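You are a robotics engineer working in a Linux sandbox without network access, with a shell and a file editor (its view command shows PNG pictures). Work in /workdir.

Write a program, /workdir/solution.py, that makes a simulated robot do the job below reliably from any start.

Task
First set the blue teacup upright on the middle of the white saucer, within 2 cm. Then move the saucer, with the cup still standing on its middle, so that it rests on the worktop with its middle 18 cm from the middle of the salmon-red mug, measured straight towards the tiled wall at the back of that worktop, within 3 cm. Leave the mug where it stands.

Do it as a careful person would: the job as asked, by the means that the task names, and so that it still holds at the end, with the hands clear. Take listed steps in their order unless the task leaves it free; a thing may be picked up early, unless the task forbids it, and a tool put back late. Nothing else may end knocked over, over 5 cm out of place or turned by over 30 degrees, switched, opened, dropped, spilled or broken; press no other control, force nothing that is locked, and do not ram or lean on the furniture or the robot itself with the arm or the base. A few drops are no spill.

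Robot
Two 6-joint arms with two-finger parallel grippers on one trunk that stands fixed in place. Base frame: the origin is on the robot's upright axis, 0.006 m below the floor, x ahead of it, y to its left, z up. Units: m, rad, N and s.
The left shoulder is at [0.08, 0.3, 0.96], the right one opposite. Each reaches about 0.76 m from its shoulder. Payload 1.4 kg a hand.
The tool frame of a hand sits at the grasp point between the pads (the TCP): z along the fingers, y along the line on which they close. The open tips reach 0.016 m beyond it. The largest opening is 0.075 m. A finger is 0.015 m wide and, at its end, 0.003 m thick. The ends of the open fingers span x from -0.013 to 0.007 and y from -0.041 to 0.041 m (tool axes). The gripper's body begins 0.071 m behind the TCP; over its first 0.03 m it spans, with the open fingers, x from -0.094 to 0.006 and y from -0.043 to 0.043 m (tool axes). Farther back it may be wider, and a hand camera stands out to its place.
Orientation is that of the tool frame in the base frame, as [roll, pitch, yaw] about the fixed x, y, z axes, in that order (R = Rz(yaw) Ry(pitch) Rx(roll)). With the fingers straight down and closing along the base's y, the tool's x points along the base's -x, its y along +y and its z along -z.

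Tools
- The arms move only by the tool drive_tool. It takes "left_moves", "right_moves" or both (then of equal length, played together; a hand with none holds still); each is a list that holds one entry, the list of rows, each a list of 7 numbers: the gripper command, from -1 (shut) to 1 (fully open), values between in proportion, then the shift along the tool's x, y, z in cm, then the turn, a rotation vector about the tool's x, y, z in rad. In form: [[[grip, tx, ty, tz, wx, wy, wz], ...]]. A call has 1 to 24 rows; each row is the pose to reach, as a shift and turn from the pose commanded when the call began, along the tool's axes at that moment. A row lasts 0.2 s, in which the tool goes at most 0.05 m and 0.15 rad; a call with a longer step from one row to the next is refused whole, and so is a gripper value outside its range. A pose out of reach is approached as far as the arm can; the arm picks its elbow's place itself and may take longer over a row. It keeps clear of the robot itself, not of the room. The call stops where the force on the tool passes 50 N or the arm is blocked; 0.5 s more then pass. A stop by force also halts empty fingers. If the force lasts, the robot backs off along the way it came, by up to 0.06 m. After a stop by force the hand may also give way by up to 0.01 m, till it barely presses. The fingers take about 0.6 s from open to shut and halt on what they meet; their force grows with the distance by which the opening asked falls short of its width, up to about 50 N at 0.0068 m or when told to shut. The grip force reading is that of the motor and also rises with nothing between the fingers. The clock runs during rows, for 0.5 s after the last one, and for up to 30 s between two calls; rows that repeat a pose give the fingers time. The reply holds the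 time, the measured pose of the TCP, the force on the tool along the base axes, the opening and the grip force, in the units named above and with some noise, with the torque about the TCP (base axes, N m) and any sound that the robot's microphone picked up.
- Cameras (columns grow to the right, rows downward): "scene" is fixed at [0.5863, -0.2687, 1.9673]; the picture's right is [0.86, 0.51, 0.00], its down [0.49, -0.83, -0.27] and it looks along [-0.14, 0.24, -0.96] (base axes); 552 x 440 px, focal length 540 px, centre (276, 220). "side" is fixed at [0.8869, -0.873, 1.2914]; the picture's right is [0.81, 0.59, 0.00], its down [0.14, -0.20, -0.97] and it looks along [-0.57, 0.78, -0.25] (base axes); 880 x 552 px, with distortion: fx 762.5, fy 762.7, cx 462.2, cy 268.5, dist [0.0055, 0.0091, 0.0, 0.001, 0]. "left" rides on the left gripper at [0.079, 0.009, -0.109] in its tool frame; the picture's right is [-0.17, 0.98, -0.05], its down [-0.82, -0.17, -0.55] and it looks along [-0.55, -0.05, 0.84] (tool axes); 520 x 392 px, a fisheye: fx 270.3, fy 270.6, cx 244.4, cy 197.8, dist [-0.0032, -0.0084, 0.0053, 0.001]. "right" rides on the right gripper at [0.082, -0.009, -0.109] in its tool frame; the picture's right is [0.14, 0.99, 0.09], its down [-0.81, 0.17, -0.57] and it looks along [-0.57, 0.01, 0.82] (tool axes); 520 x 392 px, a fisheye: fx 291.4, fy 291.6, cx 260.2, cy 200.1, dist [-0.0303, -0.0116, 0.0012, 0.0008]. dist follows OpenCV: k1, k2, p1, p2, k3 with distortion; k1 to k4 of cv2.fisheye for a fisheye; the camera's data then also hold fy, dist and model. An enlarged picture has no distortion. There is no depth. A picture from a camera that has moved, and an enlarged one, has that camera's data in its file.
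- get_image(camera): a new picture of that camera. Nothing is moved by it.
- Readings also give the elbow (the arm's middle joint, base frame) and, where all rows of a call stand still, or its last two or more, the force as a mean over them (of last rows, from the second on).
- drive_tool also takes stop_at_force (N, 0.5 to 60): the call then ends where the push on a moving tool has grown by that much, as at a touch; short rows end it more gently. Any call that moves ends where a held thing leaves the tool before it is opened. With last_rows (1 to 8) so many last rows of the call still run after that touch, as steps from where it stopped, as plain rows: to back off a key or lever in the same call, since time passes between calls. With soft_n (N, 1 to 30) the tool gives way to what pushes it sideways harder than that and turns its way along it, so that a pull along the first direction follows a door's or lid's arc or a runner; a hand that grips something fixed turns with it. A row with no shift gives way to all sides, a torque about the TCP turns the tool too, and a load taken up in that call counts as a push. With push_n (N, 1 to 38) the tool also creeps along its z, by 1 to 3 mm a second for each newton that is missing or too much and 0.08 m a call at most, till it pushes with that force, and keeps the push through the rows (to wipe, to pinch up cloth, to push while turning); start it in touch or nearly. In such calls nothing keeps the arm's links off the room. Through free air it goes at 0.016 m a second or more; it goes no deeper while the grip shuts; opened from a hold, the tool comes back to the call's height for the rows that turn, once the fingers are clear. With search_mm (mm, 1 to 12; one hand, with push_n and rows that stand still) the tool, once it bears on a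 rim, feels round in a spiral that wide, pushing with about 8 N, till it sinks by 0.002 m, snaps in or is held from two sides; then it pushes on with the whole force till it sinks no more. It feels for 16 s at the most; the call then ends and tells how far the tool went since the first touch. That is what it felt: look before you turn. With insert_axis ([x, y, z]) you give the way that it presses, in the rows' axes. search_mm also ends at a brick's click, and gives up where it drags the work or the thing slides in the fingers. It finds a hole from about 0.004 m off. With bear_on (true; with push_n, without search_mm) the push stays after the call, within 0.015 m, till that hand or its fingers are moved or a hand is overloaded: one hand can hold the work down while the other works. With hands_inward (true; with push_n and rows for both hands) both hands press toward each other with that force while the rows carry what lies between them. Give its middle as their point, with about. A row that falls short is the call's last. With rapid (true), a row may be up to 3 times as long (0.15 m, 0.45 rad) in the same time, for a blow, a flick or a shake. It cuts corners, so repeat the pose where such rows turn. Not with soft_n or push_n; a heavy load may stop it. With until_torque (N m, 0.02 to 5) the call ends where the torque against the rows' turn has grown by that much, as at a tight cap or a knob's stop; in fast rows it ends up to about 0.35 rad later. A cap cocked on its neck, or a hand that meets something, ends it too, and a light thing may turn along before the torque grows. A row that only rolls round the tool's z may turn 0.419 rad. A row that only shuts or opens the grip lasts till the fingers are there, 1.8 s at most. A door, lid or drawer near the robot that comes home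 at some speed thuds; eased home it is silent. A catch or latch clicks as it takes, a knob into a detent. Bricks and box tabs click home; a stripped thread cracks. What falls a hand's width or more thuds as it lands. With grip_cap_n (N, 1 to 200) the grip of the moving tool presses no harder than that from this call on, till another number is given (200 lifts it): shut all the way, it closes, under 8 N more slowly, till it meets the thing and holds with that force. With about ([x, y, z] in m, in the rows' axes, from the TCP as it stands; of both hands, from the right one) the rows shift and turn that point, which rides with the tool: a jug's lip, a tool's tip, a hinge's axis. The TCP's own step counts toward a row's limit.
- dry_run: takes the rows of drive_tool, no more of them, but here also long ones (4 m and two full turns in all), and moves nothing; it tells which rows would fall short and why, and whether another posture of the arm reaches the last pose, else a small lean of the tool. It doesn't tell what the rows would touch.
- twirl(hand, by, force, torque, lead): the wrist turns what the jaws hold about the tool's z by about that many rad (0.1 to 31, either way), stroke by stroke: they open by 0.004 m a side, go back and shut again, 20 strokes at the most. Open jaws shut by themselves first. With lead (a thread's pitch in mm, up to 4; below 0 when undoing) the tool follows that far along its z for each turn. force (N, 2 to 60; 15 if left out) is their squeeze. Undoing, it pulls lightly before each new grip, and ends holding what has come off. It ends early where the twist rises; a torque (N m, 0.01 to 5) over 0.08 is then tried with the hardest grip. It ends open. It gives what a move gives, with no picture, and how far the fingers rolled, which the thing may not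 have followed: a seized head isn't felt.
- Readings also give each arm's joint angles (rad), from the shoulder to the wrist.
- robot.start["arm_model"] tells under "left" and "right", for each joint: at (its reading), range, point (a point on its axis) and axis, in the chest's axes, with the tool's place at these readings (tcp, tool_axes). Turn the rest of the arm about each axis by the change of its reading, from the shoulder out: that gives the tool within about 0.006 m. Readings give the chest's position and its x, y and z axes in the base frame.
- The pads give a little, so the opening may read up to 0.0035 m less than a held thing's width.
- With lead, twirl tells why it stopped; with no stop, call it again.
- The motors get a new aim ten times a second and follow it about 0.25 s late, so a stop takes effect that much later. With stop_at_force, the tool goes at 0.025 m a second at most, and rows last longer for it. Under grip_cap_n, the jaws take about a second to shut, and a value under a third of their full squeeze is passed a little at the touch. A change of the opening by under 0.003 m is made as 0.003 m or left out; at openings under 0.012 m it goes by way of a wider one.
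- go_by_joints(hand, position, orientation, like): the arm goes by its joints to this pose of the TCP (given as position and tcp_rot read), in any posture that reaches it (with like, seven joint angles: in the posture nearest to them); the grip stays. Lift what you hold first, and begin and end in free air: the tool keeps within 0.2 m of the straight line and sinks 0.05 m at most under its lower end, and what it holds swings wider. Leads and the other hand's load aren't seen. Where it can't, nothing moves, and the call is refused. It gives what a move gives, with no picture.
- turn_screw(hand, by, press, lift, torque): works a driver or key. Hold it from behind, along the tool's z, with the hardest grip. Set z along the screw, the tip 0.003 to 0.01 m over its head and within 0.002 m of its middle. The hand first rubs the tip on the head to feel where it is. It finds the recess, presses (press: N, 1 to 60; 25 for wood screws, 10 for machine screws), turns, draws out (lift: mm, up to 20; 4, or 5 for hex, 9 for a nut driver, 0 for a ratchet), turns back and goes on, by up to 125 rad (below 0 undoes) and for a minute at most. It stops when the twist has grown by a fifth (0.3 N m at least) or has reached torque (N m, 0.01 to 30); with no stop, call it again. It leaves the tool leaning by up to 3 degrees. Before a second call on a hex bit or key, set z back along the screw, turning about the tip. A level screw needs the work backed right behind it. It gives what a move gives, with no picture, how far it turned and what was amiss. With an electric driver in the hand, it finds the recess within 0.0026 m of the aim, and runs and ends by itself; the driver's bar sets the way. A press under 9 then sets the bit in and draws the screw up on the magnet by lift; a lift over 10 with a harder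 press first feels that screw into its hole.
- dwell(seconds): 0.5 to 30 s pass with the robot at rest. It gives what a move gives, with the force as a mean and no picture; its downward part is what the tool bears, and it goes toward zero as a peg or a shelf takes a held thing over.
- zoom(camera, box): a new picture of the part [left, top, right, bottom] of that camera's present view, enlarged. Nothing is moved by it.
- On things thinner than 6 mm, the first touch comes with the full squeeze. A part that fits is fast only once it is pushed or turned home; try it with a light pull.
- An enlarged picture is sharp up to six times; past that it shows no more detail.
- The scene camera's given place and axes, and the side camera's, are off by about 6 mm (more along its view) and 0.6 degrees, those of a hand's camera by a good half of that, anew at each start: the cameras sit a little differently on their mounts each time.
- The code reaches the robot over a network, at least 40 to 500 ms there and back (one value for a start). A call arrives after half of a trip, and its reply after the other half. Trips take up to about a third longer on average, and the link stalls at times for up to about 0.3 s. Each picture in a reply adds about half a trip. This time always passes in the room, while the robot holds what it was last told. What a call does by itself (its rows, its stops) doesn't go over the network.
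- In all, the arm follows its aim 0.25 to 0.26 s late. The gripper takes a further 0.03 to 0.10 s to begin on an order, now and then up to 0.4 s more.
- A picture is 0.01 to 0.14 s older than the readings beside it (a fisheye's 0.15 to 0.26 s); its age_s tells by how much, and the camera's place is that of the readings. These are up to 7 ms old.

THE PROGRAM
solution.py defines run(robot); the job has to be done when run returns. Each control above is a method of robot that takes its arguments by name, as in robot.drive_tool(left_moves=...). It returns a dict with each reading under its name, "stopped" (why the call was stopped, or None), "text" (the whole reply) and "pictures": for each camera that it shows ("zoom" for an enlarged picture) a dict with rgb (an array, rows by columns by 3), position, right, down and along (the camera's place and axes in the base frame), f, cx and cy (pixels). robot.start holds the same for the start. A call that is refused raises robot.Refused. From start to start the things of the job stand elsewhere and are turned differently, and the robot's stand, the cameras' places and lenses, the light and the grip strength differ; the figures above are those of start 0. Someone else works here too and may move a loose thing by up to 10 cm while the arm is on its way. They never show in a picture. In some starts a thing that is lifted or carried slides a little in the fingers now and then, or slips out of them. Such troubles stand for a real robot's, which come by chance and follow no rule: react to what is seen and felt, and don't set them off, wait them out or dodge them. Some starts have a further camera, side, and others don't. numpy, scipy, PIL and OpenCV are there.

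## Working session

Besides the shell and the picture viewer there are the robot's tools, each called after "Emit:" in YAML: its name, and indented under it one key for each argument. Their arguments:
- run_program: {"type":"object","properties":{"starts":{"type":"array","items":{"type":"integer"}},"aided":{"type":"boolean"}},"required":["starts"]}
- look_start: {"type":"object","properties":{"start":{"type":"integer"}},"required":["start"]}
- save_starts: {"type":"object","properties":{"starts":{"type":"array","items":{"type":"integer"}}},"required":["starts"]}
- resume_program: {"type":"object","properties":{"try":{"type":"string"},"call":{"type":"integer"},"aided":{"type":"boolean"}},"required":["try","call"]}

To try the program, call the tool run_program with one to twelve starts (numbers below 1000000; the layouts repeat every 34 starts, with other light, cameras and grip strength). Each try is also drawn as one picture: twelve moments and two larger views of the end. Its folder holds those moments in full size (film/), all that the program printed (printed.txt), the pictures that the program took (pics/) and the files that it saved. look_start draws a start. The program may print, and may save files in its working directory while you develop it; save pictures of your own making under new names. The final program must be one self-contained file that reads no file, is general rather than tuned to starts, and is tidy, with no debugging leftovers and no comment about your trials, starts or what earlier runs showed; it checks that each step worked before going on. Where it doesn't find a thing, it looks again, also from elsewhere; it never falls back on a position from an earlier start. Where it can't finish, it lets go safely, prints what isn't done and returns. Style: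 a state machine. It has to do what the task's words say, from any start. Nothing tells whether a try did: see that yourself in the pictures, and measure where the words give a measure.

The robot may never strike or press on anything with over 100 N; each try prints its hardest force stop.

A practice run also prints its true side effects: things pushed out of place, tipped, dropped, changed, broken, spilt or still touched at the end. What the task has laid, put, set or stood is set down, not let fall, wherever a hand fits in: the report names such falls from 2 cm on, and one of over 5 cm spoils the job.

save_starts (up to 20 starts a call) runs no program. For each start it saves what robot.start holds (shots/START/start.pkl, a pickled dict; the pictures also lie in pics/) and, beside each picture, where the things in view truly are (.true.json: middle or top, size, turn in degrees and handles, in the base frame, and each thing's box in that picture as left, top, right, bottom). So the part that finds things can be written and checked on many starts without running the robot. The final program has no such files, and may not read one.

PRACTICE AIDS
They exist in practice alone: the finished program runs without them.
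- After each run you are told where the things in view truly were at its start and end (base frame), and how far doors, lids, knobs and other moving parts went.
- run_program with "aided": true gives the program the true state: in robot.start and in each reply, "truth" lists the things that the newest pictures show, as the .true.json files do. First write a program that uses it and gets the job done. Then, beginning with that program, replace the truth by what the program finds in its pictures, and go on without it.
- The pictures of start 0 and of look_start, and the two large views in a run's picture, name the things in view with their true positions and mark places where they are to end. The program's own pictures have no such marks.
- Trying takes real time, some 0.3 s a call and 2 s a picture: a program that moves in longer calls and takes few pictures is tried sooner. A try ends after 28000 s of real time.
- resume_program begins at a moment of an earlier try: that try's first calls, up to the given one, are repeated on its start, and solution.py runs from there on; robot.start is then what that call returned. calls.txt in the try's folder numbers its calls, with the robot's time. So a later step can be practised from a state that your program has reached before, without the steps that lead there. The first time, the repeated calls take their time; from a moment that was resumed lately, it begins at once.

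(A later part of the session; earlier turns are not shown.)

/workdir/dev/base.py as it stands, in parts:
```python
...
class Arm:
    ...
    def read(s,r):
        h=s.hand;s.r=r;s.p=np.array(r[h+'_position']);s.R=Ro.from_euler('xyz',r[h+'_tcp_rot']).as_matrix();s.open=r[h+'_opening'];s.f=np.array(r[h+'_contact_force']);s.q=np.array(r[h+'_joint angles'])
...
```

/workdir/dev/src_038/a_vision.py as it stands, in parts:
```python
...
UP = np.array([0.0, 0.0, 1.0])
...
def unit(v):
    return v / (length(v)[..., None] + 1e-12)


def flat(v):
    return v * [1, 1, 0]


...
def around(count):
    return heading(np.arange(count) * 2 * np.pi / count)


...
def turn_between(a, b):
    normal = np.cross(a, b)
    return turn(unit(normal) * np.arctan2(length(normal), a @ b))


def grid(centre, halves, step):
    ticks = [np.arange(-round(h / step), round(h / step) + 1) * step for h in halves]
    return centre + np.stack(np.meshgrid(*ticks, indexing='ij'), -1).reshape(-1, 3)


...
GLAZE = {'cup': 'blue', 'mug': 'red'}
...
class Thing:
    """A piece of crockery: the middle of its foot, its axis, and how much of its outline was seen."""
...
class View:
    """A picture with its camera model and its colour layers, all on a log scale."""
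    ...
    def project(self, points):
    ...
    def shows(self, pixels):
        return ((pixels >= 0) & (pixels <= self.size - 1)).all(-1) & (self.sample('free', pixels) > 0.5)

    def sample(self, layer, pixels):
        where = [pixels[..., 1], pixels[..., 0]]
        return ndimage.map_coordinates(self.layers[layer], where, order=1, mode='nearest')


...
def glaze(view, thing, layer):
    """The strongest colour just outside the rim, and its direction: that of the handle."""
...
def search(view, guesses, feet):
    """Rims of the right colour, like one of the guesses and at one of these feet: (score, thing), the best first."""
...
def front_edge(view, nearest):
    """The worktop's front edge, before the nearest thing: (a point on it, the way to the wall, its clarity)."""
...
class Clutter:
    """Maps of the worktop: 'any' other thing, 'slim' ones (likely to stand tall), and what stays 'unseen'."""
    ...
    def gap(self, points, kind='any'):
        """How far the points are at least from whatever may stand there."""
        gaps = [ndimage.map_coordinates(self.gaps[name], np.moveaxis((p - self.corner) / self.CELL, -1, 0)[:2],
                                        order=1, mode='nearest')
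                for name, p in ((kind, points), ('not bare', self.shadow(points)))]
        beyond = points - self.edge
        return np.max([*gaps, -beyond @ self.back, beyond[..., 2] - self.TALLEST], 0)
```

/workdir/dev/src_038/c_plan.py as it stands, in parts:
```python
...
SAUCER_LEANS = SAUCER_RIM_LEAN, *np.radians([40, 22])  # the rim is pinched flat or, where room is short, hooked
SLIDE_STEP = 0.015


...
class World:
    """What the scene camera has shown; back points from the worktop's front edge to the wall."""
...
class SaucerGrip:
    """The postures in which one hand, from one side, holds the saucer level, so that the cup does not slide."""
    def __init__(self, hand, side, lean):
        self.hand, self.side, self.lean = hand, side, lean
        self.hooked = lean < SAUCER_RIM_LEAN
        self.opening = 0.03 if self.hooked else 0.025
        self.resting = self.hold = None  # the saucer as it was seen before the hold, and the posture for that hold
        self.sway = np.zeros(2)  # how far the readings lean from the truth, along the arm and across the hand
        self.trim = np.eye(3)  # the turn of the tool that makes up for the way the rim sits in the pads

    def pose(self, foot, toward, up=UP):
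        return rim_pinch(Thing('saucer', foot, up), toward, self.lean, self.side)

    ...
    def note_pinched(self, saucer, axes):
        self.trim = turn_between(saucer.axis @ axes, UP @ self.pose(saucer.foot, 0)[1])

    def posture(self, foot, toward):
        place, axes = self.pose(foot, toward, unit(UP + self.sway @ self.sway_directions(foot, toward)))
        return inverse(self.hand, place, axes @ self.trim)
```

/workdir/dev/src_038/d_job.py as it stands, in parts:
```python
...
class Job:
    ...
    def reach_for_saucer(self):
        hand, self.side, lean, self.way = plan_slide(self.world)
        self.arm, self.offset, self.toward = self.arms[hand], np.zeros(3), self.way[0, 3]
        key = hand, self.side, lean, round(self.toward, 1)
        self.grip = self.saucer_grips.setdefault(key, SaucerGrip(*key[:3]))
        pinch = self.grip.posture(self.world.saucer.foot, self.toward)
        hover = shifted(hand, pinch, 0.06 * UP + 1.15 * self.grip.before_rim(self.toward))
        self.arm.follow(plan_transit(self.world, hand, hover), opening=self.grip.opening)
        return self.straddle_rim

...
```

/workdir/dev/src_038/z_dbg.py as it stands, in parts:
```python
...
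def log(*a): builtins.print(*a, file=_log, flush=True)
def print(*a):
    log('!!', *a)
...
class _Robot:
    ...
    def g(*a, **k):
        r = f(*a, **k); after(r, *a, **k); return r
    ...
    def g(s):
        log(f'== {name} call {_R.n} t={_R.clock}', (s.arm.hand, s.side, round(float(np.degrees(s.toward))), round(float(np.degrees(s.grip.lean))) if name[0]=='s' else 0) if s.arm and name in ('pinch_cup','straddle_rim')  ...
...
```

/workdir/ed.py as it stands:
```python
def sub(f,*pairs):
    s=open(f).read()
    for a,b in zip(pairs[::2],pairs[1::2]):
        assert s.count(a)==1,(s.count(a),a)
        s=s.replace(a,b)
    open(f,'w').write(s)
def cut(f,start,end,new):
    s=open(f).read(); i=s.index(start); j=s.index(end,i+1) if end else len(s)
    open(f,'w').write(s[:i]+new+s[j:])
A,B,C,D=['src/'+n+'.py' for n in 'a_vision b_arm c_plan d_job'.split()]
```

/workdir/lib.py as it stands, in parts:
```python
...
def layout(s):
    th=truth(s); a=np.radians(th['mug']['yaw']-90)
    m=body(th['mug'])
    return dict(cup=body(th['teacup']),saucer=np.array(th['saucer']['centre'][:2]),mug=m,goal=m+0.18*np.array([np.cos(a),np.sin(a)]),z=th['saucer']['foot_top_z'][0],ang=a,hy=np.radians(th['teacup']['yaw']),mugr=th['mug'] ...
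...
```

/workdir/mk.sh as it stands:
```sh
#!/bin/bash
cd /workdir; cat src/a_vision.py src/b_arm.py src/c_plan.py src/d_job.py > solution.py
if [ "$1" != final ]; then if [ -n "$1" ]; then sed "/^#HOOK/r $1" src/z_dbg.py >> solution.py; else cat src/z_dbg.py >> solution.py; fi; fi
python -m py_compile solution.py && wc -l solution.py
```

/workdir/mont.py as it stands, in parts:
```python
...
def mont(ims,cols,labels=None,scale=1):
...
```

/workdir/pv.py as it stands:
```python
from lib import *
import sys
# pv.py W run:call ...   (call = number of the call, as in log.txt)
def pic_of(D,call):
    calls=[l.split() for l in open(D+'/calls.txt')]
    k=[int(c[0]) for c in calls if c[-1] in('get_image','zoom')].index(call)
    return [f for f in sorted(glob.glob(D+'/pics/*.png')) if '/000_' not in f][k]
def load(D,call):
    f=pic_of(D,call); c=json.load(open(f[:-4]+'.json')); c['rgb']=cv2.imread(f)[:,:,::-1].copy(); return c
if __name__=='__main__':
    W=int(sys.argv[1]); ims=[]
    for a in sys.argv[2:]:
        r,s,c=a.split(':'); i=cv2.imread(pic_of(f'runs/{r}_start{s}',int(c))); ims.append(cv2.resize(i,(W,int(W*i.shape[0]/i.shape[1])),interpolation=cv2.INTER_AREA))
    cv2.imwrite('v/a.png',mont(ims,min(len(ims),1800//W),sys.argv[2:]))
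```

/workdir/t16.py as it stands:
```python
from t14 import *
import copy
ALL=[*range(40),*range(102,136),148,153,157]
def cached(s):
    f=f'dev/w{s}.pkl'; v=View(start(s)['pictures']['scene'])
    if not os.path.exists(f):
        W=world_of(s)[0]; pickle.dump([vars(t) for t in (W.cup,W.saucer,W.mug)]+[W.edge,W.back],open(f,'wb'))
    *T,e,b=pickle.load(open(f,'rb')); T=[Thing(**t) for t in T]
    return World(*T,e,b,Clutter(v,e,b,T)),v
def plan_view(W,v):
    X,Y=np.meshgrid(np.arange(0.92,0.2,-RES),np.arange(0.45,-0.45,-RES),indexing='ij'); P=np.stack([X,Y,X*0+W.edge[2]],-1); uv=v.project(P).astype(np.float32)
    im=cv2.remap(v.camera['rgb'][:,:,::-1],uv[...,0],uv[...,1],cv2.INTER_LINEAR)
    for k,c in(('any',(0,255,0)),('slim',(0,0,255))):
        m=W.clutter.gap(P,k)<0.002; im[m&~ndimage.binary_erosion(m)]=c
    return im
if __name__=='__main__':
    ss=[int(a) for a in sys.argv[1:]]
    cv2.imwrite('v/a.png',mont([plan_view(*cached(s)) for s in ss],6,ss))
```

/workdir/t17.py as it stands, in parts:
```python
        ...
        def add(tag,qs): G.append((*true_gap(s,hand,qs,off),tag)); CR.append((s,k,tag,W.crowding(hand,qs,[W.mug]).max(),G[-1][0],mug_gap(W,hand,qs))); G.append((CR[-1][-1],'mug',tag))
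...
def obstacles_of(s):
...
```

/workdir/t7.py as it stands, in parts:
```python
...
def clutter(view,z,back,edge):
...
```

View /workdir/runs/040_start216/film.png

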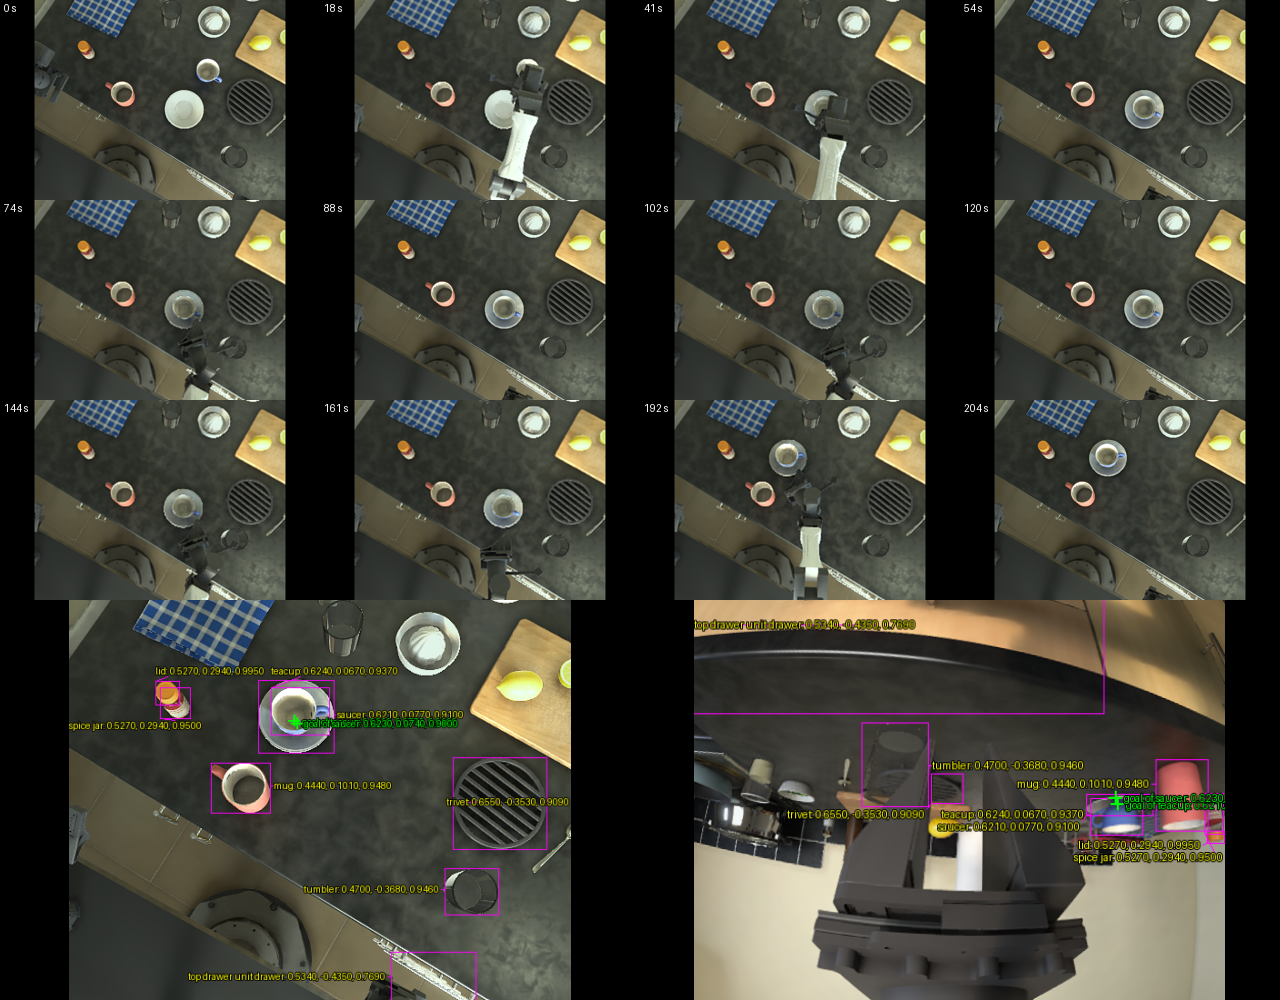

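```bash
cd /workdir && cat > roll.py <<'E'
import glob,re,sys,numpy as np
R=[]
for D in sorted(sum([glob.glob(f'runs/{p}*') for p in sys.argv[1:]],[])):
    try: L=open(D+'/log.txt').read().split('\n')
    except: continue
    for i,l in enumerate(L):
        if l.startswith(('== pinch_saucer','== straddle')) and '(' in l: g=eval(l[l.index('('):])
        if 'shut200' in l and 'fit saucer' in L[i+1]:
            ax=lambda s:np.array(re.search(r'ax\[(.*?)\]',s).group(1).split(),float)
            b=[x for x in L[:i] if 'fit saucer' in x][-1]; d=ax(L[i+1])-ax(b); t=np.radians(g[2]); f=np.array([np.cos(t),np.sin(t)]); c=g[1]*np.array([np.sin(t),-np.cos(t)])
            def rel(s):
                m=re.search(r'T\[(.*?)\]y(\S+)t(\d+) S\[(.*?)\]y(\S+)t(\d+)',s)
                return ((np.array(m.group(1).split(),int)-np.array(m.group(4).split(),int))[:2],int(m.group(6))) if m else (np.zeros(2),-1)
            k=rel(l)[0]-rel(L[i-1])[0]
            R.append((D[5:].replace('_start',':'),d@f,d@c,rel(l)[1],k@f,k@c,float(re.search(r' o(0\S*)',l).group(1))*1000))
A=np.array([r[1:] for r in R])
print('; '.join('%s %.0f,%.0f t%d k%.0f,%.0f o%.1f'%r for r in sorted(R,key=lambda r:r[-1])))
print(len(A),'mean',A.mean(0).round(1),'std',A.std(0).round(1),'kicks>8:',(np.hypot(A[:,3],A[:,4])>8).sum())
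E
python roll.py 025 028 029 032 033 038 041
cat > t22.py <<'E'
from t16 import *
from pv import load
ims=[];names=[]
for a in sys.argv[1:]:
    r,s=a.split(':'); D=f'runs/{r}_start{s}'
    fs=[f for f in sorted(glob.glob(D+'/pics/*_scene.png'))][1:4]
    for f in fs:
        c=json.load(open(f[:-4]+'.json')); c['rgb']=cv2.imread(f)[:,:,::-1].copy(); v=View(c,'scene')
        z=layout(int(s)%34)['z']; feet=grid(np.array([0.62,0,z]),(0.32,0.55,0),0.004)
        T=[search(v,[Thing(k,0*UP)],feet)[0][1] for k in('cup','saucer','mug')]
        for t in (T[0],T[2]): t.handle=glaze(v,t,GLAZE[t.kind])[1]
        e,b,_=front_edge(v,T[2].foot); W=World(*T,e,b,Clutter(v,e,b,T)); ims.append(plan_view(W,v)); names.append(a+':'+f[-13:-10])
cv2.imwrite('v/a.png',mont(ims,6,names))
E
python t22.py 040:216 041:216 | tail -n +2
```

```text
041:218 1,5 t5 k3,20 o0.5; 041:218 1,2 t2 k3,0 o0.5; 028:17 1,1 t1 k0,0 o0.7; 032:157 -1,4 t2 k-3,0 o0.7; 041:218 2,4 t3 k13,18 o0.7; 041:218 0,4 t4 k-2,20 o0.7; 025:13 0,1 t0 k0,0 o0.8; 029:28 0,0 t1 k4,1 o0.8; 041:216 -1,3 t3 k-2,2 o0.8; 029:21 0,0 t0 k0,0 o1.0; 029:29 0,-1 t0 k0,1 o1.0; 028:19 -0,-1 t1 k0,0 o1.1; 032:157 1,-0 t1 k0,0 o1.1; 033:157 -0,1 t2 k-3,1 o1.1; 028:27 -0,2 t3 k3,2 o1.2; 032:123 -0,2 t1 k-1,-0 o1.2; 028:19 -1,2 t4 k-0,16 o1.3; 028:22 1,0 t2 k1,0 o1.3; 029:31 0,0 t1 k1,0 o1.3; 025:0 1,-0 t1 k1,-1 o1.4; 025:17 -1,-2 t1 k2,1 o1.4; 033:123 -0,1 t1 k-0,1 o1.4; 025:16 0,0 t0 k-1,-0 o1.5; 025:18 -1,3 t2 k1,2 o1.6; 028:21 0,0 t1 k-1,-0 o1.6; 029:21 -3,2 t3 k-7,3 o1.6; 029:33 1,1 t1 k1,1 o1.6; 032:21 0,1 t0 k-1,0 o1.6; 033:21 -1,1 t1 k0,0 o1.6; 025:10 -1,-2 t0 k1,0 o1.7; 029:21 1,-1 t1 k3,0 o1.8; 029:21 1,1 t0 k0,0 o1.8; 025:15 0,2 t2 k0,1 o1.9; 028:25 0,0 t1 k0,0 o1.9; 029:25 0,0 t1 k-1,1 o1.9; 029:30 0,2 t2 k2,1 o1.9; 025:11 1,2 t2 k2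,1 o2.0; 028:21 6,4 t2 k-7,1 o2.1; 038:2 -1,2 t2 k0,0 o2.1; 025:12 0,0 t1 k1,1 o2.2; 025:20 0,0 t1 k0,0 o2.2; 028:14 -0,1 t1 k0,0 o2.3; 029:32 1,0 t1 k0,0 o2.4; 028:24 -3,3 t4 k-8,1 o3.4; 028:25 0,4 t1 k-2,-2 o4.1
45 mean [0.1 1.2 1.5 0.1 2.1 1.5] std [1.2 1.7 1.2 3.  5.3 0.7] kicks>8: 4
```

View /workdir/v/a.png

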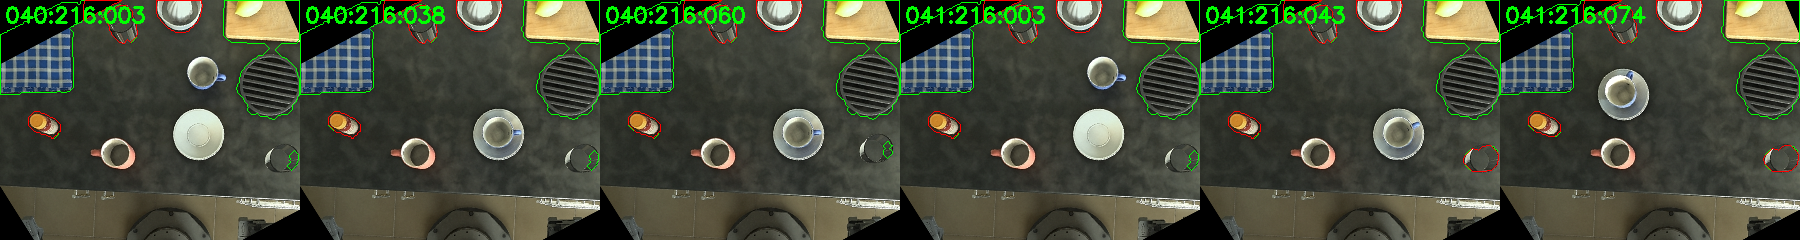

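```bash
cd /workdir && cat >> roll.py <<'E'
P=[]
for D in sorted(sum([glob.glob(f'runs/{p}*') for p in sys.argv[1:]],[])):
    try: L=open(D+'/log.txt').read().split('\n')
    except: continue
    keys=set()
    for i,l in enumerate(L):
        if l.startswith(('== pinch_saucer','== straddle')) and '(' in l: g=eval(l[l.index('('):])
        if 'shut200' in l and 'fit saucer' in L[i+1] and g not in keys and 'S[' in l:
            keys.add(g); b=[x for x in L[:i] if 'fit saucer' in x][-1]; d=ax(L[i+1])-ax(b); t=np.radians(g[2])
            P.append((g[2]-float(re.search(r'S\[.*?\]y(\S+)t',L[i-1]).group(1)),d@[np.sin(t),-np.cos(t)],g[1]))
P=np.array(P)
for N in (8,10,12,14,16,18,20,24,32):
    X=np.c_[P[:,2],np.sin(np.radians(N*P[:,0])),np.cos(np.radians(N*P[:,0]))]; c=np.linalg.lstsq(X,P[:,1],rcond=None)[0]; print(N,c.round(1),(P[:,1]-X@c).std().round(2))
E
python roll.py 025 028 029 032 033 038 041 | tail -9
cat > t23.py <<'E'
from t17 import *
def one(s):
    W,v=cached(s); L=layout(s); off=W.saucer.foot-np.r_[L['saucer'],L['z']]; o=[]
    for n,(c,r,top) in obstacles_of(s).items():
        if c[0]<0.66 and -0.47<c[1]<0.45 and top-L['z']>0.06:
            p=flat(c+off)+W.edge[2]*UP+r*around(16)
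            if v.shows(v.project(p)).mean()>0.3: o.append((s,n,W.clutter.gap(p,'slim').max(),W.clutter.gap(p).max()))
    P=grid(np.array([0.55,-0.02,W.edge[2]]),(0.2,0.3,0),0.004)
    return o,(W.clutter.gap(P,'slim')<0).mean(),(W.clutter.gap(P)<0).mean(),s
if __name__=='__main__':
    SS=sorted(int(d) for d in os.listdir('shots') if d.isdigit())
    with Pool(2) as p: R=p.map(one,SS)
    O=sum([r[0] for r in R],[])
    print('; '.join(f'{s}({s%34}) {n} {a*1000:.0f}/{b*1000:.0f}' for s,n,a,b in O if a>0.025)); print(len(O),'things; area',np.mean([r[1:3] for r in R],0).round(4),'glass layouts',sorted({s%34 for s,n,a,b in O if 'tumbler' in n or 'glass' in n}))
    f='dev/area.pkl'
    if os.path.exists(f):
        old=pickle.load(open(f,'rb')); print('grown:',[(r[3],round(float(r[1]-old[r[3]][0]),3),round(float(r[2]-old[r[3]][1]),3)) for r in R if r[3] in old and max(r[1]-old[r[3]][0],r[2]-old[r[3]][1])>0.025])
    else: pickle.dump({r[3]:r[1:3] for r in R},open(f,'wb'))
E
./mk.sh final; OMP_NUM_THREADS=1 python t23.py | tail -n +2
```

```text
8 [1.5 0.2 0.7] 1.59
10 [1.2 0.3 0.4] 1.61
12 [1.3 0.3 0.6] 1.57
14 [1.3 0.4 0.1] 1.63
16 [1.2 0.7 0.3] 1.54
18 [ 1.2 -0.3 -0.3] 1.61
20 [1.3 0.2 0.2] 1.63
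24 [1.3 0.3 0.2] 1.62
32 [ 1.2 -0.   0.5] 1.62
1193 solution.py
18(18) squash bottle 510/3; 19(19) potato masher 513/183; 29(29) beer bottle 30/30; 32(32) beer bottle 38/-7; 32(32) beer bottle cap 26/-20; 34(0) squash bottle 558/4; 38(4) box grater 654/-10; 39(5) spice jar 102/38; 103(1) olive oil bottle 86/-1; 108(6) beer bottle 115/-9; 108(6) beer bottle cap 87/-20; 121(19) potato masher 159/15; 123(21) kitchen roll 59/-5; 132(30) squash bottle 461/-2; 153(17) tumbler 31/31; 157(21) kitchen roll 59/-4; 157(21) bag of flour 91/-8
126 things; area [0.017 0.088] glass layouts [12, 17, 27, 29]
```

```bash
cd /workdir && python - <<'E'
import glob,re,numpy as np
ax=lambda s:np.array(re.search(r'ax\[(.*?)\]',s).group(1).split(),float)
for D in sorted(glob.glob('runs/02[3-8]*')):
    try: L=open(D+'/log.txt').read().split('\n')
    except: continue
    o=[]
    for i,l in enumerate(L):
        if l.startswith('== pinch_saucer') and '(' in l: g=eval(l[l.index('('):])
        if 'shut200' in l:
            t=np.radians(g[2]); f=np.array([np.cos(t),np.sin(t)]); c=g[1]*np.array([np.sin(t),-np.cos(t)])
            def rel(s):
                m=re.search(r'T\[(.*?)\]y(\S+)t(\d+) S\[(.*?)\]y(\S+)t(\d+)',s)
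                return (np.array(m.group(1).split(),int)-np.array(m.group(4).split(),int))[:2],int(m.group(6))
            k=rel(l)[0]-rel(L[i-1])[0]; d=ax(L[i+1])-ax([x for x in L[:i] if 'fit saucer' in x][-1]) if 'fit saucer' in L[i+1] else np.array([99,99])
            o.append(f'{g[0][0]}{g[1]},{g[2]}: {d@f:.0f},{d@c:.0f} t{rel(l)[1]} k{k@f:.0f},{k@c:.0f}')
    if len(o)>1: print(D[5:],' | '.join(o))
E
grep -n "saucer_grips" dev/src_025/d_job.py
```

```text
024_start4 r1,30: 1,0 t4 k4,16 | r1,30: 1,2 t5 k2,21 | r1,30: -0,4 t3 k1,5
025_start17 r1,30: 135,-36 t0 k0,0 | r1,30: -1,-2 t1 k2,1
028_start19 r-1,10: -1,2 t4 k-0,16 | r-1,10: -0,-1 t1 k0,0
028_start21 l-1,-10: 0,0 t1 k-1,-0 | l1,-70: 6,4 t2 k-7,1
028_start25 r1,40: 0,4 t1 k-2,-2 | r1,30: 0,0 t1 k0,0
111:        self.saucer_grips = {(hand, side): SaucerGrip(hand, side) for hand in SHOULDER for side in (1, -1)}
283:        pinch = self.saucer_grips[hand, self.side].posture(self.world.saucer.foot, self.toward)
290:        grip = self.saucer_grips[arm.hand, self.side]
323:        arm, grip, far = self.arm, self.saucer_grips[self.arm.hand, self.side], len(leg) > 1
```

Emit:
save_starts:
  starts: [216,221,46,80,182,51,85,187,61,95,163,197,63,97,165,199]

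```text
shots/216: start.pkl, pics/000_scene.true.json, pics/000_right.true.json, pics/000_left.true.json, pics/000_side.true.json
shots/221: start.pkl, pics/000_scene.true.json, pics/000_right.true.json, pics/000_left.true.json, pics/000_side.true.json
shots/46: start.pkl, pics/000_scene.true.json, pics/000_right.true.json, pics/000_left.true.json, pics/000_side.true.json
shots/80: start.pkl, pics/000_scene.true.json, pics/000_right.true.json, pics/000_left.true.json, pics/000_side.true.json
shots/182: start.pkl, pics/000_scene.true.json, pics/000_right.true.json, pics/000_left.true.json, pics/000_side.true.json
shots/51: start.pkl, pics/000_scene.true.json, pics/000_right.true.json, pics/000_left.true.json, pics/000_side.true.json
shots/85: start.pkl, pics/000_scene.true.json, pics/000_right.true.json, pics/000_left.true.json, pics/000_side.true.json
shots/187: start.pkl, pics/000_scene.true.json, pics/000_right.true.json, pics/000_left.true.json, pics/000_side.true.json
shots/61: start.pkl, pics/000_scene.true.json, pics/000_right.true.json, pics/000_left.true.json, pics/000_side.true.json
shots/95: start.pkl, pics/000_scene.true.json, pics/000_right.true.json, pics/000_left.true.json, pics/000_side.true.json
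shots/163: start.pkl, pics/000_scene.true.json, pics/000_right.true.json, pics/000_left.true.json, pics/000_side.true.json
shots/197: start.pkl, pics/000_scene.true.json, pics/000_right.true.json, pics/000_left.true.json, pics/000_side.true.json
shots/63: start.pkl, pics/000_scene.true.json, pics/000_right.true.json, pics/000_left.true.json, pics/000_side.true.json
shots/97: start.pkl, pics/000_scene.true.json, pics/000_right.true.json, pics/000_left.true.json, pics/000_side.true.json
shots/165: start.pkl, pics/000_scene.true.json, pics/000_right.true.json, pics/000_left.true.json, pics/000_side.true.json
shots/199: start.pkl, pics/000_scene.true.json, pics/000_right.true.json, pics/000_left.true.json, pics/000_side.true.json
```

```bash
cd /workdir && python - <<'E'
from ed import *
sub(C,"""        self.trim = np.eye(3)  # the turn of the tool that makes up for the way the rim sits in the pads
""","""        self.level = UP @ self.pose(0 * UP, 0)[1]  # the saucer's axis in the tool's axes, as the pose has it
        self.seated = unit(self.level + [0 if self.hooked else PAD_ROLL, 0, 0])  # and as the shut pads set it
""","        self.trim = turn_between(saucer.axis @ axes, UP @ self.pose(saucer.foot, 0)[1])","        self.seated = saucer.axis @ axes",
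"axes @ self.trim)","axes @ turn_between(self.seated, self.level))",
"SLIDE_STEP = 0.015\n","PAD_ROLL = np.radians(2)  # the tapered pads tip a pinched saucer toward the hand's camera\nSLIDE_STEP = 0.015\n")
sub(C,"the tapered pads tip a pinched saucer","the shut pads tip a saucer")
sub(D,"""        key = hand, self.side, lean, round(self.toward, 1)
        self.grip = self.saucer_grips.setdefault(key, SaucerGrip(*key[:3]))
""","""        self.grip = self.saucer_grips.setdefault((hand, self.side, lean), SaucerGrip(hand, self.side, lean))
""")
E
rm dev/area.pkl; ./mk.sh final; OMP_NUM_THREADS=1 python t23.py | tail -n +2 | tr ';' '\n' | grep -E "tumbler|glass" | tr '\n' ';'
cat > t24.py <<'E'
from t17 import *
ims=[];names=[]
for s in sorted(int(d) for d in os.listdir('shots') if d.isdigit()):
    if s%34 not in(12,17,27,29): continue
    W,v=cached(s); L=layout(s); off=W.saucer.foot-np.r_[L['saucer'],L['z']]
    if 'tumbler' not in obstacles_of(s): continue
    c=flat(obstacles_of(s)['tumbler'][0]+off)+W.edge[2]*UP
    P=grid(c,(0.08,0.08,0),0.002).reshape(81,81,3)[::-1,::-1]; uv=v.project(P).astype(np.float32)
    im=cv2.remap(v.camera['rgb'][:,:,::-1],uv[...,0],uv[...,1],cv2.INTER_LINEAR); im=np.clip(im*1.6,0,255).astype(np.uint8)
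    for k,col in(('any',(0,255,0)),('slim',(0,0,255))):
        m=W.clutter.gap(P,k)<0.002; im[m&~ndimage.binary_erosion(m)]=col
    Q=v.project(grid(np.array([0.7,0,c[2]]),(0.3,0.6,0),0.008)); med=np.median(v.sample('detail',Q)[v.shows(Q)]); th=max(0.045,1.8*med)
    d=v.sample('detail',uv); g=np.dstack([np.clip(d/th*160,0,255)]*3).astype(np.uint8); g[d>th]=(0,200,255)
    ims.append(cv2.resize(np.hstack([im,g]),None,fx=1.35,fy=1.35)); names.append(f'{s}')
cv2.imwrite('v/a.png',mont(ims,7,names))
E
python t24.py >/dev/null
```

```text
1194 solution.py
 153(17) tumbler 31/31; 216(12) tumbler 513/76; area [0.016 0.092] glass layouts [12, 17, 27, 29];
```

View /workdir/v/a.png

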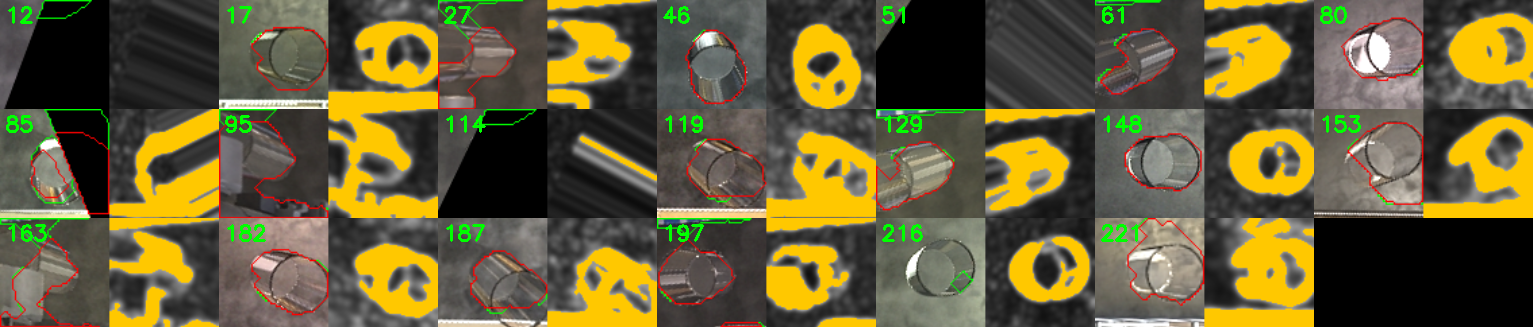

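```bash
cd /workdir && cat src/a_vision.py
```

```text
"""Set the teacup on the saucer, then slide the saucer to its place behind the mug."""
from dataclasses import dataclass, field, replace

import cv2
import numpy as np
from scipy import ndimage, sparse
from scipy.sparse.csgraph import dijkstra
from scipy.spatial.transform import Rotation

# ---------------------------------------------------------------- geometry

UP = np.array([0.0, 0.0, 1.0])


def length(v):
    return np.linalg.norm(v, axis=-1)


def unit(v):
    return v / (length(v)[..., None] + 1e-12)


def flat(v):
    return v * [1, 1, 0]


def heading(angle):
    angle = np.asarray(angle, float)
    return np.stack([np.cos(angle), np.sin(angle), 0 * angle], -1)


def bearing(v):
    return np.arctan2(v[..., 1], v[..., 0])


def around(count):
    return heading(np.arange(count) * 2 * np.pi / count)


def turn(vector):
    return Rotation.from_rotvec(vector).as_matrix()


def turn_between(a, b):
    normal = np.cross(a, b)
    return turn(unit(normal) * np.arctan2(length(normal), a @ b))


def grid(centre, halves, step):
    ticks = [np.arange(-round(h / step), round(h / step) + 1) * step for h in halves]
    return centre + np.stack(np.meshgrid(*ticks, indexing='ij'), -1).reshape(-1, 3)


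# ---------------------------------------------------------------- seeing the crockery

RIM = {'saucer': (0.0745, 0.0185), 'cup': (0.0415, 0.062), 'mug': (0.038, 0.095)}  # radius, height
WALL = {'cup': np.array([[0.0235, 0.007], [0.0305, 0.0145], [0.0365, 0.0235],
                         [0.0403, 0.034], [0.0418, 0.045], [0.0428, 0.060]]),
        'mug': np.array([[0.039, 0.01], [0.039, 0.09]])}
HANDLE = {'cup': (0.05, 0.065, 0.05), 'mug': (0.06, 0.074, 0.06)}  # from radius, to radius, height
RIM_LAYER = {'saucer': 'light', 'cup': 'not blue', 'mug': 'not red'}
GLAZE = {'cup': 'blue', 'mug': 'red'}
WELL_HEIGHT, CUP_FOOT = 0.006, 0.022


@dataclass
class Thing:
    """A piece of crockery: the middle of its foot, its axis, and how much of its outline was seen."""
    kind: str
    foot: np.ndarray
    axis: np.ndarray = field(default_factory=UP.copy)
    scale: float = 1.0
    match: float = 0.0
    handle: np.ndarray = None

    @property
    def lean(self):
        return turn_between(UP, self.axis)

    @property
    def tilt(self):
        return np.arccos(min(1.0, self.axis[2]))

    @property
    def mouth(self):
        return self.foot + self.scale * RIM[self.kind][1] * self.axis

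    def place(self, points):
        return self.foot + self.scale * points @ self.lean.T


def cup_on(saucer):
    return Thing('cup', saucer.foot + WELL_HEIGHT * saucer.axis, saucer.axis)


def cup_skin():
    wall = np.r_[[[CUP_FOOT, 0]], WALL['cup']]
    return (around(24)[:, None] * wall[:, :1] + UP * wall[:, 1:]).reshape(-1, 3)


class View:
    """A picture with its camera model and its colour layers, all on a log scale."""

    def __init__(self, picture, name=None):
        self.camera, self.name = picture, name
        self.eye = np.array(picture['position'], float)
        self.axes = np.array([picture[k] for k in ('right', 'down', 'along')], float)
        rgb = cv2.GaussianBlur(picture['rgb'].astype(np.float32), (0, 0), 0.7)
        r, g, b = np.log(rgb + 14).transpose(2, 0, 1)
        self.layers = {'light': g - np.percentile(g, 15), 'not blue': 1.7 * r - b, 'not red': 1.5 * g - 0.7 * r,
                       'blue': b - r - np.median(b - r), 'red': r - g - np.median(r - g)}
        self.layers['free'] = np.ones(r.shape, np.float32)
        self.size = np.array(r.shape[::-1])

    def ignore(self, cup):
        """Leave out the part of the picture that this cup covers."""
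        pixels = self.project(cup.place(cup_skin() * [1.08, 1.08, 1.06])).clip(-1e4, 1e4).astype(np.int32)
        cv2.fillConvexPoly(self.layers['free'], cv2.convexHull(pixels), 0)

    def project(self, points):
        x, y, z = np.moveaxis((points - self.eye) @ self.axes.T, -1, 0)
        c = self.camera
        if c.get('model') == 'fisheye':
            r = np.hypot(x, y) + 1e-9
            angle = np.arctan2(r, z)
            k = angle * np.polyval([*c['dist'][::-1], 1], np.minimum(angle, 1.3) ** 2) / r
        else:
            k = 1 / np.maximum(z, 1e-6)
        return np.stack([c['cx'] + c['f'] * x * k, c['cy'] + c.get('fy', c['f']) * y * k], -1) - 0.5

    def pixels_per_metre(self, point):
        return self.camera['f'] / length(point - self.eye)

    def shows(self, pixels):
        return ((pixels >= 0) & (pixels <= self.size - 1)).all(-1) & (self.sample('free', pixels) > 0.5)

    def sample(self, layer, pixels):
        where = [pixels[..., 1], pixels[..., 0]]
        return ndimage.map_coordinates(self.layers[layer], where, order=1, mode='nearest')


def outline(thing, eye):
    """The edges seen from eye, in the thing's own axes: (points, tangents, outward normals, layer)."""
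    radius, height = RIM[thing.kind]
    out = around(72)
    edges = [(out * radius + UP * height, np.cross(UP, out), out, RIM_LAYER[thing.kind])]
    if thing.kind in WALL:
        wall, eye = WALL[thing.kind], (eye - thing.foot) @ thing.lean
        z = np.linspace(wall[0, 1] + 0.002, wall[-1, 1] - 0.002, 16)
        r = np.interp(z, wall[:, 1], wall[:, 0])
        slope = np.gradient(r, z)
        cosine = (r + (eye[2] - z) * slope) / (length(flat(eye)) + 1e-9)
        seen = np.abs(cosine) < 0.95
        half = np.arccos(cosine[seen])
        z, r, slope = (np.tile(v[seen], 2)[:, None] for v in (z, r, slope))
        out = heading(bearing(eye) + np.r_[half, -half])
        points, normal = out * r + UP * z, unit(out - UP * slope)
        edges.append((points, unit(np.cross(normal, points - eye)), normal, GLAZE[thing.kind]))
    return edges


def contrast(view, thing, feet, gap, parts=2):
    """How well the thing's outline would stand out at each of these places, up to 1."""
    steps = []
    for points, _, out, layer in outline(thing, view.eye)[:parts]:
        inner, outer = (view.project(feet[:, None] + thing.place(points + s * out)[::2] - thing.foot)
                        for s in (-gap, gap))
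        step = np.clip(view.sample(layer, inner) - view.sample(layer, outer), -0.2, 0.4) / 0.4
        steps.append(step * view.shows(inner))
    return np.concatenate(steps, 1).mean(1)


def fit(view, guess, shift=0.05, rise=0.05, lean=0.1, growth=1e-5):
    """Pull a guess onto the edges near it; shift, rise, lean and growth say how far it may be wrong."""
    def posed(v):
        axis = guess.lean @ turn([v[3], v[4], 0])[:, 2]
        return replace(guess, foot=guess.foot + v[:3], axis=axis, scale=guess.scale + v[5])

    def miss(v):
        return ((view.project(posed(v).place(points)) - edge) * normal).sum(1)

    v = np.zeros(6)
    prior = 1 / np.square([shift, shift, rise, lean, lean, growth])
    density = view.pixels_per_metre(guess.foot)
    blur = max(0.6, 0.0005 * density)
    for share in (1, 0.7, 0.5, 0.35):
        points, edge, normal, good = edges_near(view, posed(v), max(2.0, 0.006 * share * density) + 1)
        for width in (4, 3, 2, 1.5, 1, 1):
            error = miss(v)
            slopes = np.stack([(miss(v + d) - error) / 1e-5 for d in np.eye(6) * 1e-5], 1)
            weight = good / (1 + (error / (blur * width * (0.6 + share))) ** 2) ** 2 / (2 * blur) ** 2
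            v = v - np.linalg.solve(slopes.T @ (slopes * weight[:, None]) + np.diag(prior),
                                    slopes.T @ (weight * error) + prior * v)
    return replace(posed(v), match=float((good & (np.abs(miss(v)) < 1.5 * blur)).mean()))


def edges_near(view, thing, reach):
    """For each outline point, the strongest edge within reach pixels across the outline."""
    steps = np.linspace(-reach, reach, 41)
    found = []
    for points, along, out, layer in outline(thing, view.eye):
        pixels, ahead, outside = (view.project(thing.place(points + 1e-4 * d)) for d in (0, along, out))
        normal = unit(ahead - pixels)[:, ::-1] * [1, -1]
        normal *= np.sign(((outside - pixels) * normal).sum(1))[:, None]
        inner, outer = (view.sample(layer, pixels[:, None] + (steps[:, None] + s) * normal[:, None])
                        for s in (-1.2, 1.2))
        best = (inner - outer).argmax(1)
        good = ((inner - outer).max(1) > 0.08) & (best > 0) & (best < len(steps) - 1) & view.shows(pixels)
        found.append((points, pixels + steps[best, None] * normal, normal, good))
    return [np.concatenate(column) for column in zip(*found)]


def glaze(view, thing, layer):
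    """The strongest colour just outside the rim, and its direction: that of the handle."""
    inner, outer, height = HANDLE[thing.kind]
    out = around(60)
    spokes = out[:, None] * np.linspace(inner, outer, 4)[:, None] + UP * height
    strength = view.sample(layer, view.project(thing.place(spokes))).mean(1)
    return strength.max(), thing.lean @ out[strength.argmax()]


def likeness(view, thing):
    """How well the colours in and around a rim suit its kind, up to 1."""
    radius, height = RIM[thing.kind]
    inside = view.project(thing.place(np.concatenate([around(24) * radius * s + UP * height for s in (0.7, 0.85)])))
    blue, red = view.sample('blue', inside), view.sample('red', inside)
    if thing.kind == 'saucer':
        return np.mean((view.sample('light', inside) > 0.6) & (np.hypot(blue, red) < 0.45))
    own, other = (glaze(view, thing, layer)[0] for layer in ('blue', 'red')[::1 if thing.kind == 'cup' else -1])
    return np.clip(own / 0.25, 0, 1) - 0.5 * (other > own + 0.1) - 1.5 * np.mean(blue > 0.3)


def search(view, guesses, feet):
    """Rims of the right colour, like one of the guesses and at one of these feet: (score, thing), the best first."""
    kind = guesses[0].kind
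    coloured = view.layers[GLAZE[kind]] > 0.15 if kind in GLAZE else view.layers['light'] > 0.6
    promising = ndimage.maximum_filter(coloured, int(0.16 * view.pixels_per_metre(feet.mean(0))))
    found = []
    for guess in guesses:
        pixels = view.project(feet + guess.mouth)
        places = feet[ndimage.map_coordinates(promising, pixels.T[::-1], order=0)] + guess.foot
        score = contrast(view, guess, places, 0.003, parts=1)
        for _ in range(min(12, len(places))):
            thing = replace(guess, foot=places[score.argmax()])
            found.append((score.max() + 0.5 * likeness(view, thing), thing))
            score[length(places - thing.foot) < 0.04] = -1
    found.sort(key=lambda pair: -pair[0])
    return found


def borne_out(view, thing):
    """The fitted thing, now with its handle, if its outline and its colours are right; else None."""
    if thing.match < 0.5 or likeness(view, thing) < 0.3:
        return None
    return replace(thing, handle=glaze(view, thing, GLAZE[thing.kind])[1]) if thing.kind in GLAZE else thing


def locate(view, guess, halves, lean=0.1, **doubts):
    """Fit a thing that lies within halves of the guess."""
    fits = []
    for sway in (0 * UP, *(lean * around(6))):
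        thing = replace(guess, axis=turn(sway) @ guess.axis)
        for span, step, gap in ((halves, 0.005, 0.004), (np.minimum(halves, 0.008), 0.002, 0.002)):
            feet = grid(thing.foot, span, step)
            thing.foot = feet[contrast(view, thing, feet, gap).argmax()]
        fits.append(fit(view, thing, lean=lean, **doubts))
        if fits[-1].match > 0.6:
            break
    return max(fits, key=lambda thing: thing.match)


# ---------------------------------------------------------------- seeing the worktop

def colours(view, pixels, tint):
    return np.stack([view.sample('light', pixels), tint * view.sample('blue', pixels),
                     3 * view.sample('red', pixels)], -1)


def front_edge(view, nearest):
    """The worktop's front edge, before the nearest thing: (a point on it, the way to the wall, its clarity)."""
    angles = np.radians(np.arange(-20, 20.1, 0.25))
    depths = np.arange(0.24, max(0.3, nearest[0] - 0.03), 0.0015)
    points = depths[:, None] * heading(0) + nearest[2] * UP
    scores = []
    for angle in angles:
        pixels = view.project(points[:, None] + np.arange(-0.5, 0.5, 0.008)[:, None] * heading(angle + np.pi / 2))
        seen, colour = view.shows(pixels), colours(view, pixels, 3)
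        step = length(ndimage.uniform_filter1d(colour[2:] - colour[:-2], 7, axis=1))
        score = (np.sqrt(step) * seen[2:] * seen[:-2]).mean(1)
        scores.append(score - ndimage.uniform_filter1d(score, 15))
    a, d = np.unravel_index(np.argmax(scores * np.exp(6 * depths[1:-1])), np.shape(scores))
    return points[d + 1], heading(angles[a]), scores[a][d]


def solid(mask):
    return ndimage.binary_fill_holes(ndimage.binary_closing(mask, iterations=3))


def off_colour(view, pixels, top):
    """Where the colour is not that of the bare worktop round about."""
    colour = colours(view, pixels, 2)
    usual = np.median(colour[top], 0)
    odd = length(colour - usual) > 0.35
    for _ in range(6):
        bare = (top & ~ndimage.binary_dilation(odd))[..., None] * 1.0
        ground = ((ndimage.gaussian_filter(colour * bare, (10, 10, 0)) + 0.01 * usual)
                  / (ndimage.gaussian_filter(bare, (10, 10, 0)) + 0.01))
        odd = ndimage.gaussian_filter(np.minimum(length(colour - ground), 0.5), 1.2) > 0.23
    return top & odd


def sharp_lines(view, pixels, top):
    """Where there is finer detail than on the bare worktop, which gives away glass and dark things."""
    light = view.layers['light']
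    view.layers['detail'] = np.sqrt(ndimage.gaussian_filter((light - ndimage.gaussian_filter(light, 1.6)) ** 2, 2))
    detail = view.sample('detail', pixels)
    return top & (detail > max(0.045, 1.8 * np.median(detail[top])))


class Clutter:
    """Maps of the worktop: 'any' other thing, 'slim' ones (likely to stand tall), and what stays 'unseen'."""
    CELL = 0.004
    TALLEST, BROAD = 0.32, 0.082

    def __init__(self, view, edge, back, things):
        self.eye, self.edge, self.back = view.eye, edge, back
        cells = grid(np.array([0.6, 0, edge[2]]), (0.4, 0.6, 0), self.CELL).reshape(201, 301, 3)
        self.corner = cells[0, 0]
        pixels = view.project(cells)
        shown = view.shows(pixels)
        top = shown & ((cells - edge) @ back > 0.012)
        apart = np.ones_like(top)
        for thing in things:
            for centre in np.linspace(2 * thing.foot - thing.mouth, thing.mouth, 7):  # with its mirror image
                apart &= length(cells - self.shadow(centre)) > max(RIM[thing.kind][0] + 0.014, 0.062)
                if thing.kind in HANDLE:
                    apart &= length(cells - self.shadow(centre + 0.055 * thing.handle)) > 0.04
        lined = ndimage.binary_erosion(solid(sharp_lines(view, pixels, top) & apart), iterations=2)
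        taken = ndimage.binary_opening(solid(off_colour(view, pixels, top)) & apart | lined, iterations=3)
        self.gaps = {'unseen': self.distance(~shown), 'not bare': self.distance(taken | ~top | ~apart)}
        broad = self.distance(self.gaps['not bare'] < -self.BROAD) < self.BROAD + 0.01
        slim = ndimage.binary_opening(taken & ~broad, iterations=4)
        for kind, mask in (('any', taken), ('slim', slim)):
            cut_off = ~shown & (self.distance(mask & (self.gaps['unseen'] < 0.015)) < 0.08)
            self.gaps[kind] = np.maximum(self.distance(mask | cut_off), -0.02)

    def distance(self, mask):
        if not mask.any():
            return np.ones(mask.shape)
        return (ndimage.distance_transform_edt(~mask) - ndimage.distance_transform_edt(mask)) * self.CELL

    def shadow(self, points):
        return self.eye + (points - self.eye) * ((self.eye[2] - self.edge[2]) / (self.eye[2] - points[..., 2:]))

    def gap(self, points, kind='any'):
        """How far the points are at least from whatever may stand there."""
        gaps = [ndimage.map_coordinates(self.gaps[name], np.moveaxis((p - self.corner) / self.CELL, -1, 0)[:2],
                                        order=1, mode='nearest')
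                for name, p in ((kind, points), ('not bare', self.shadow(points)))]
        beyond = points - self.edge
        return np.max([*gaps, -beyond @ self.back, beyond[..., 2] - self.TALLEST], 0)
```

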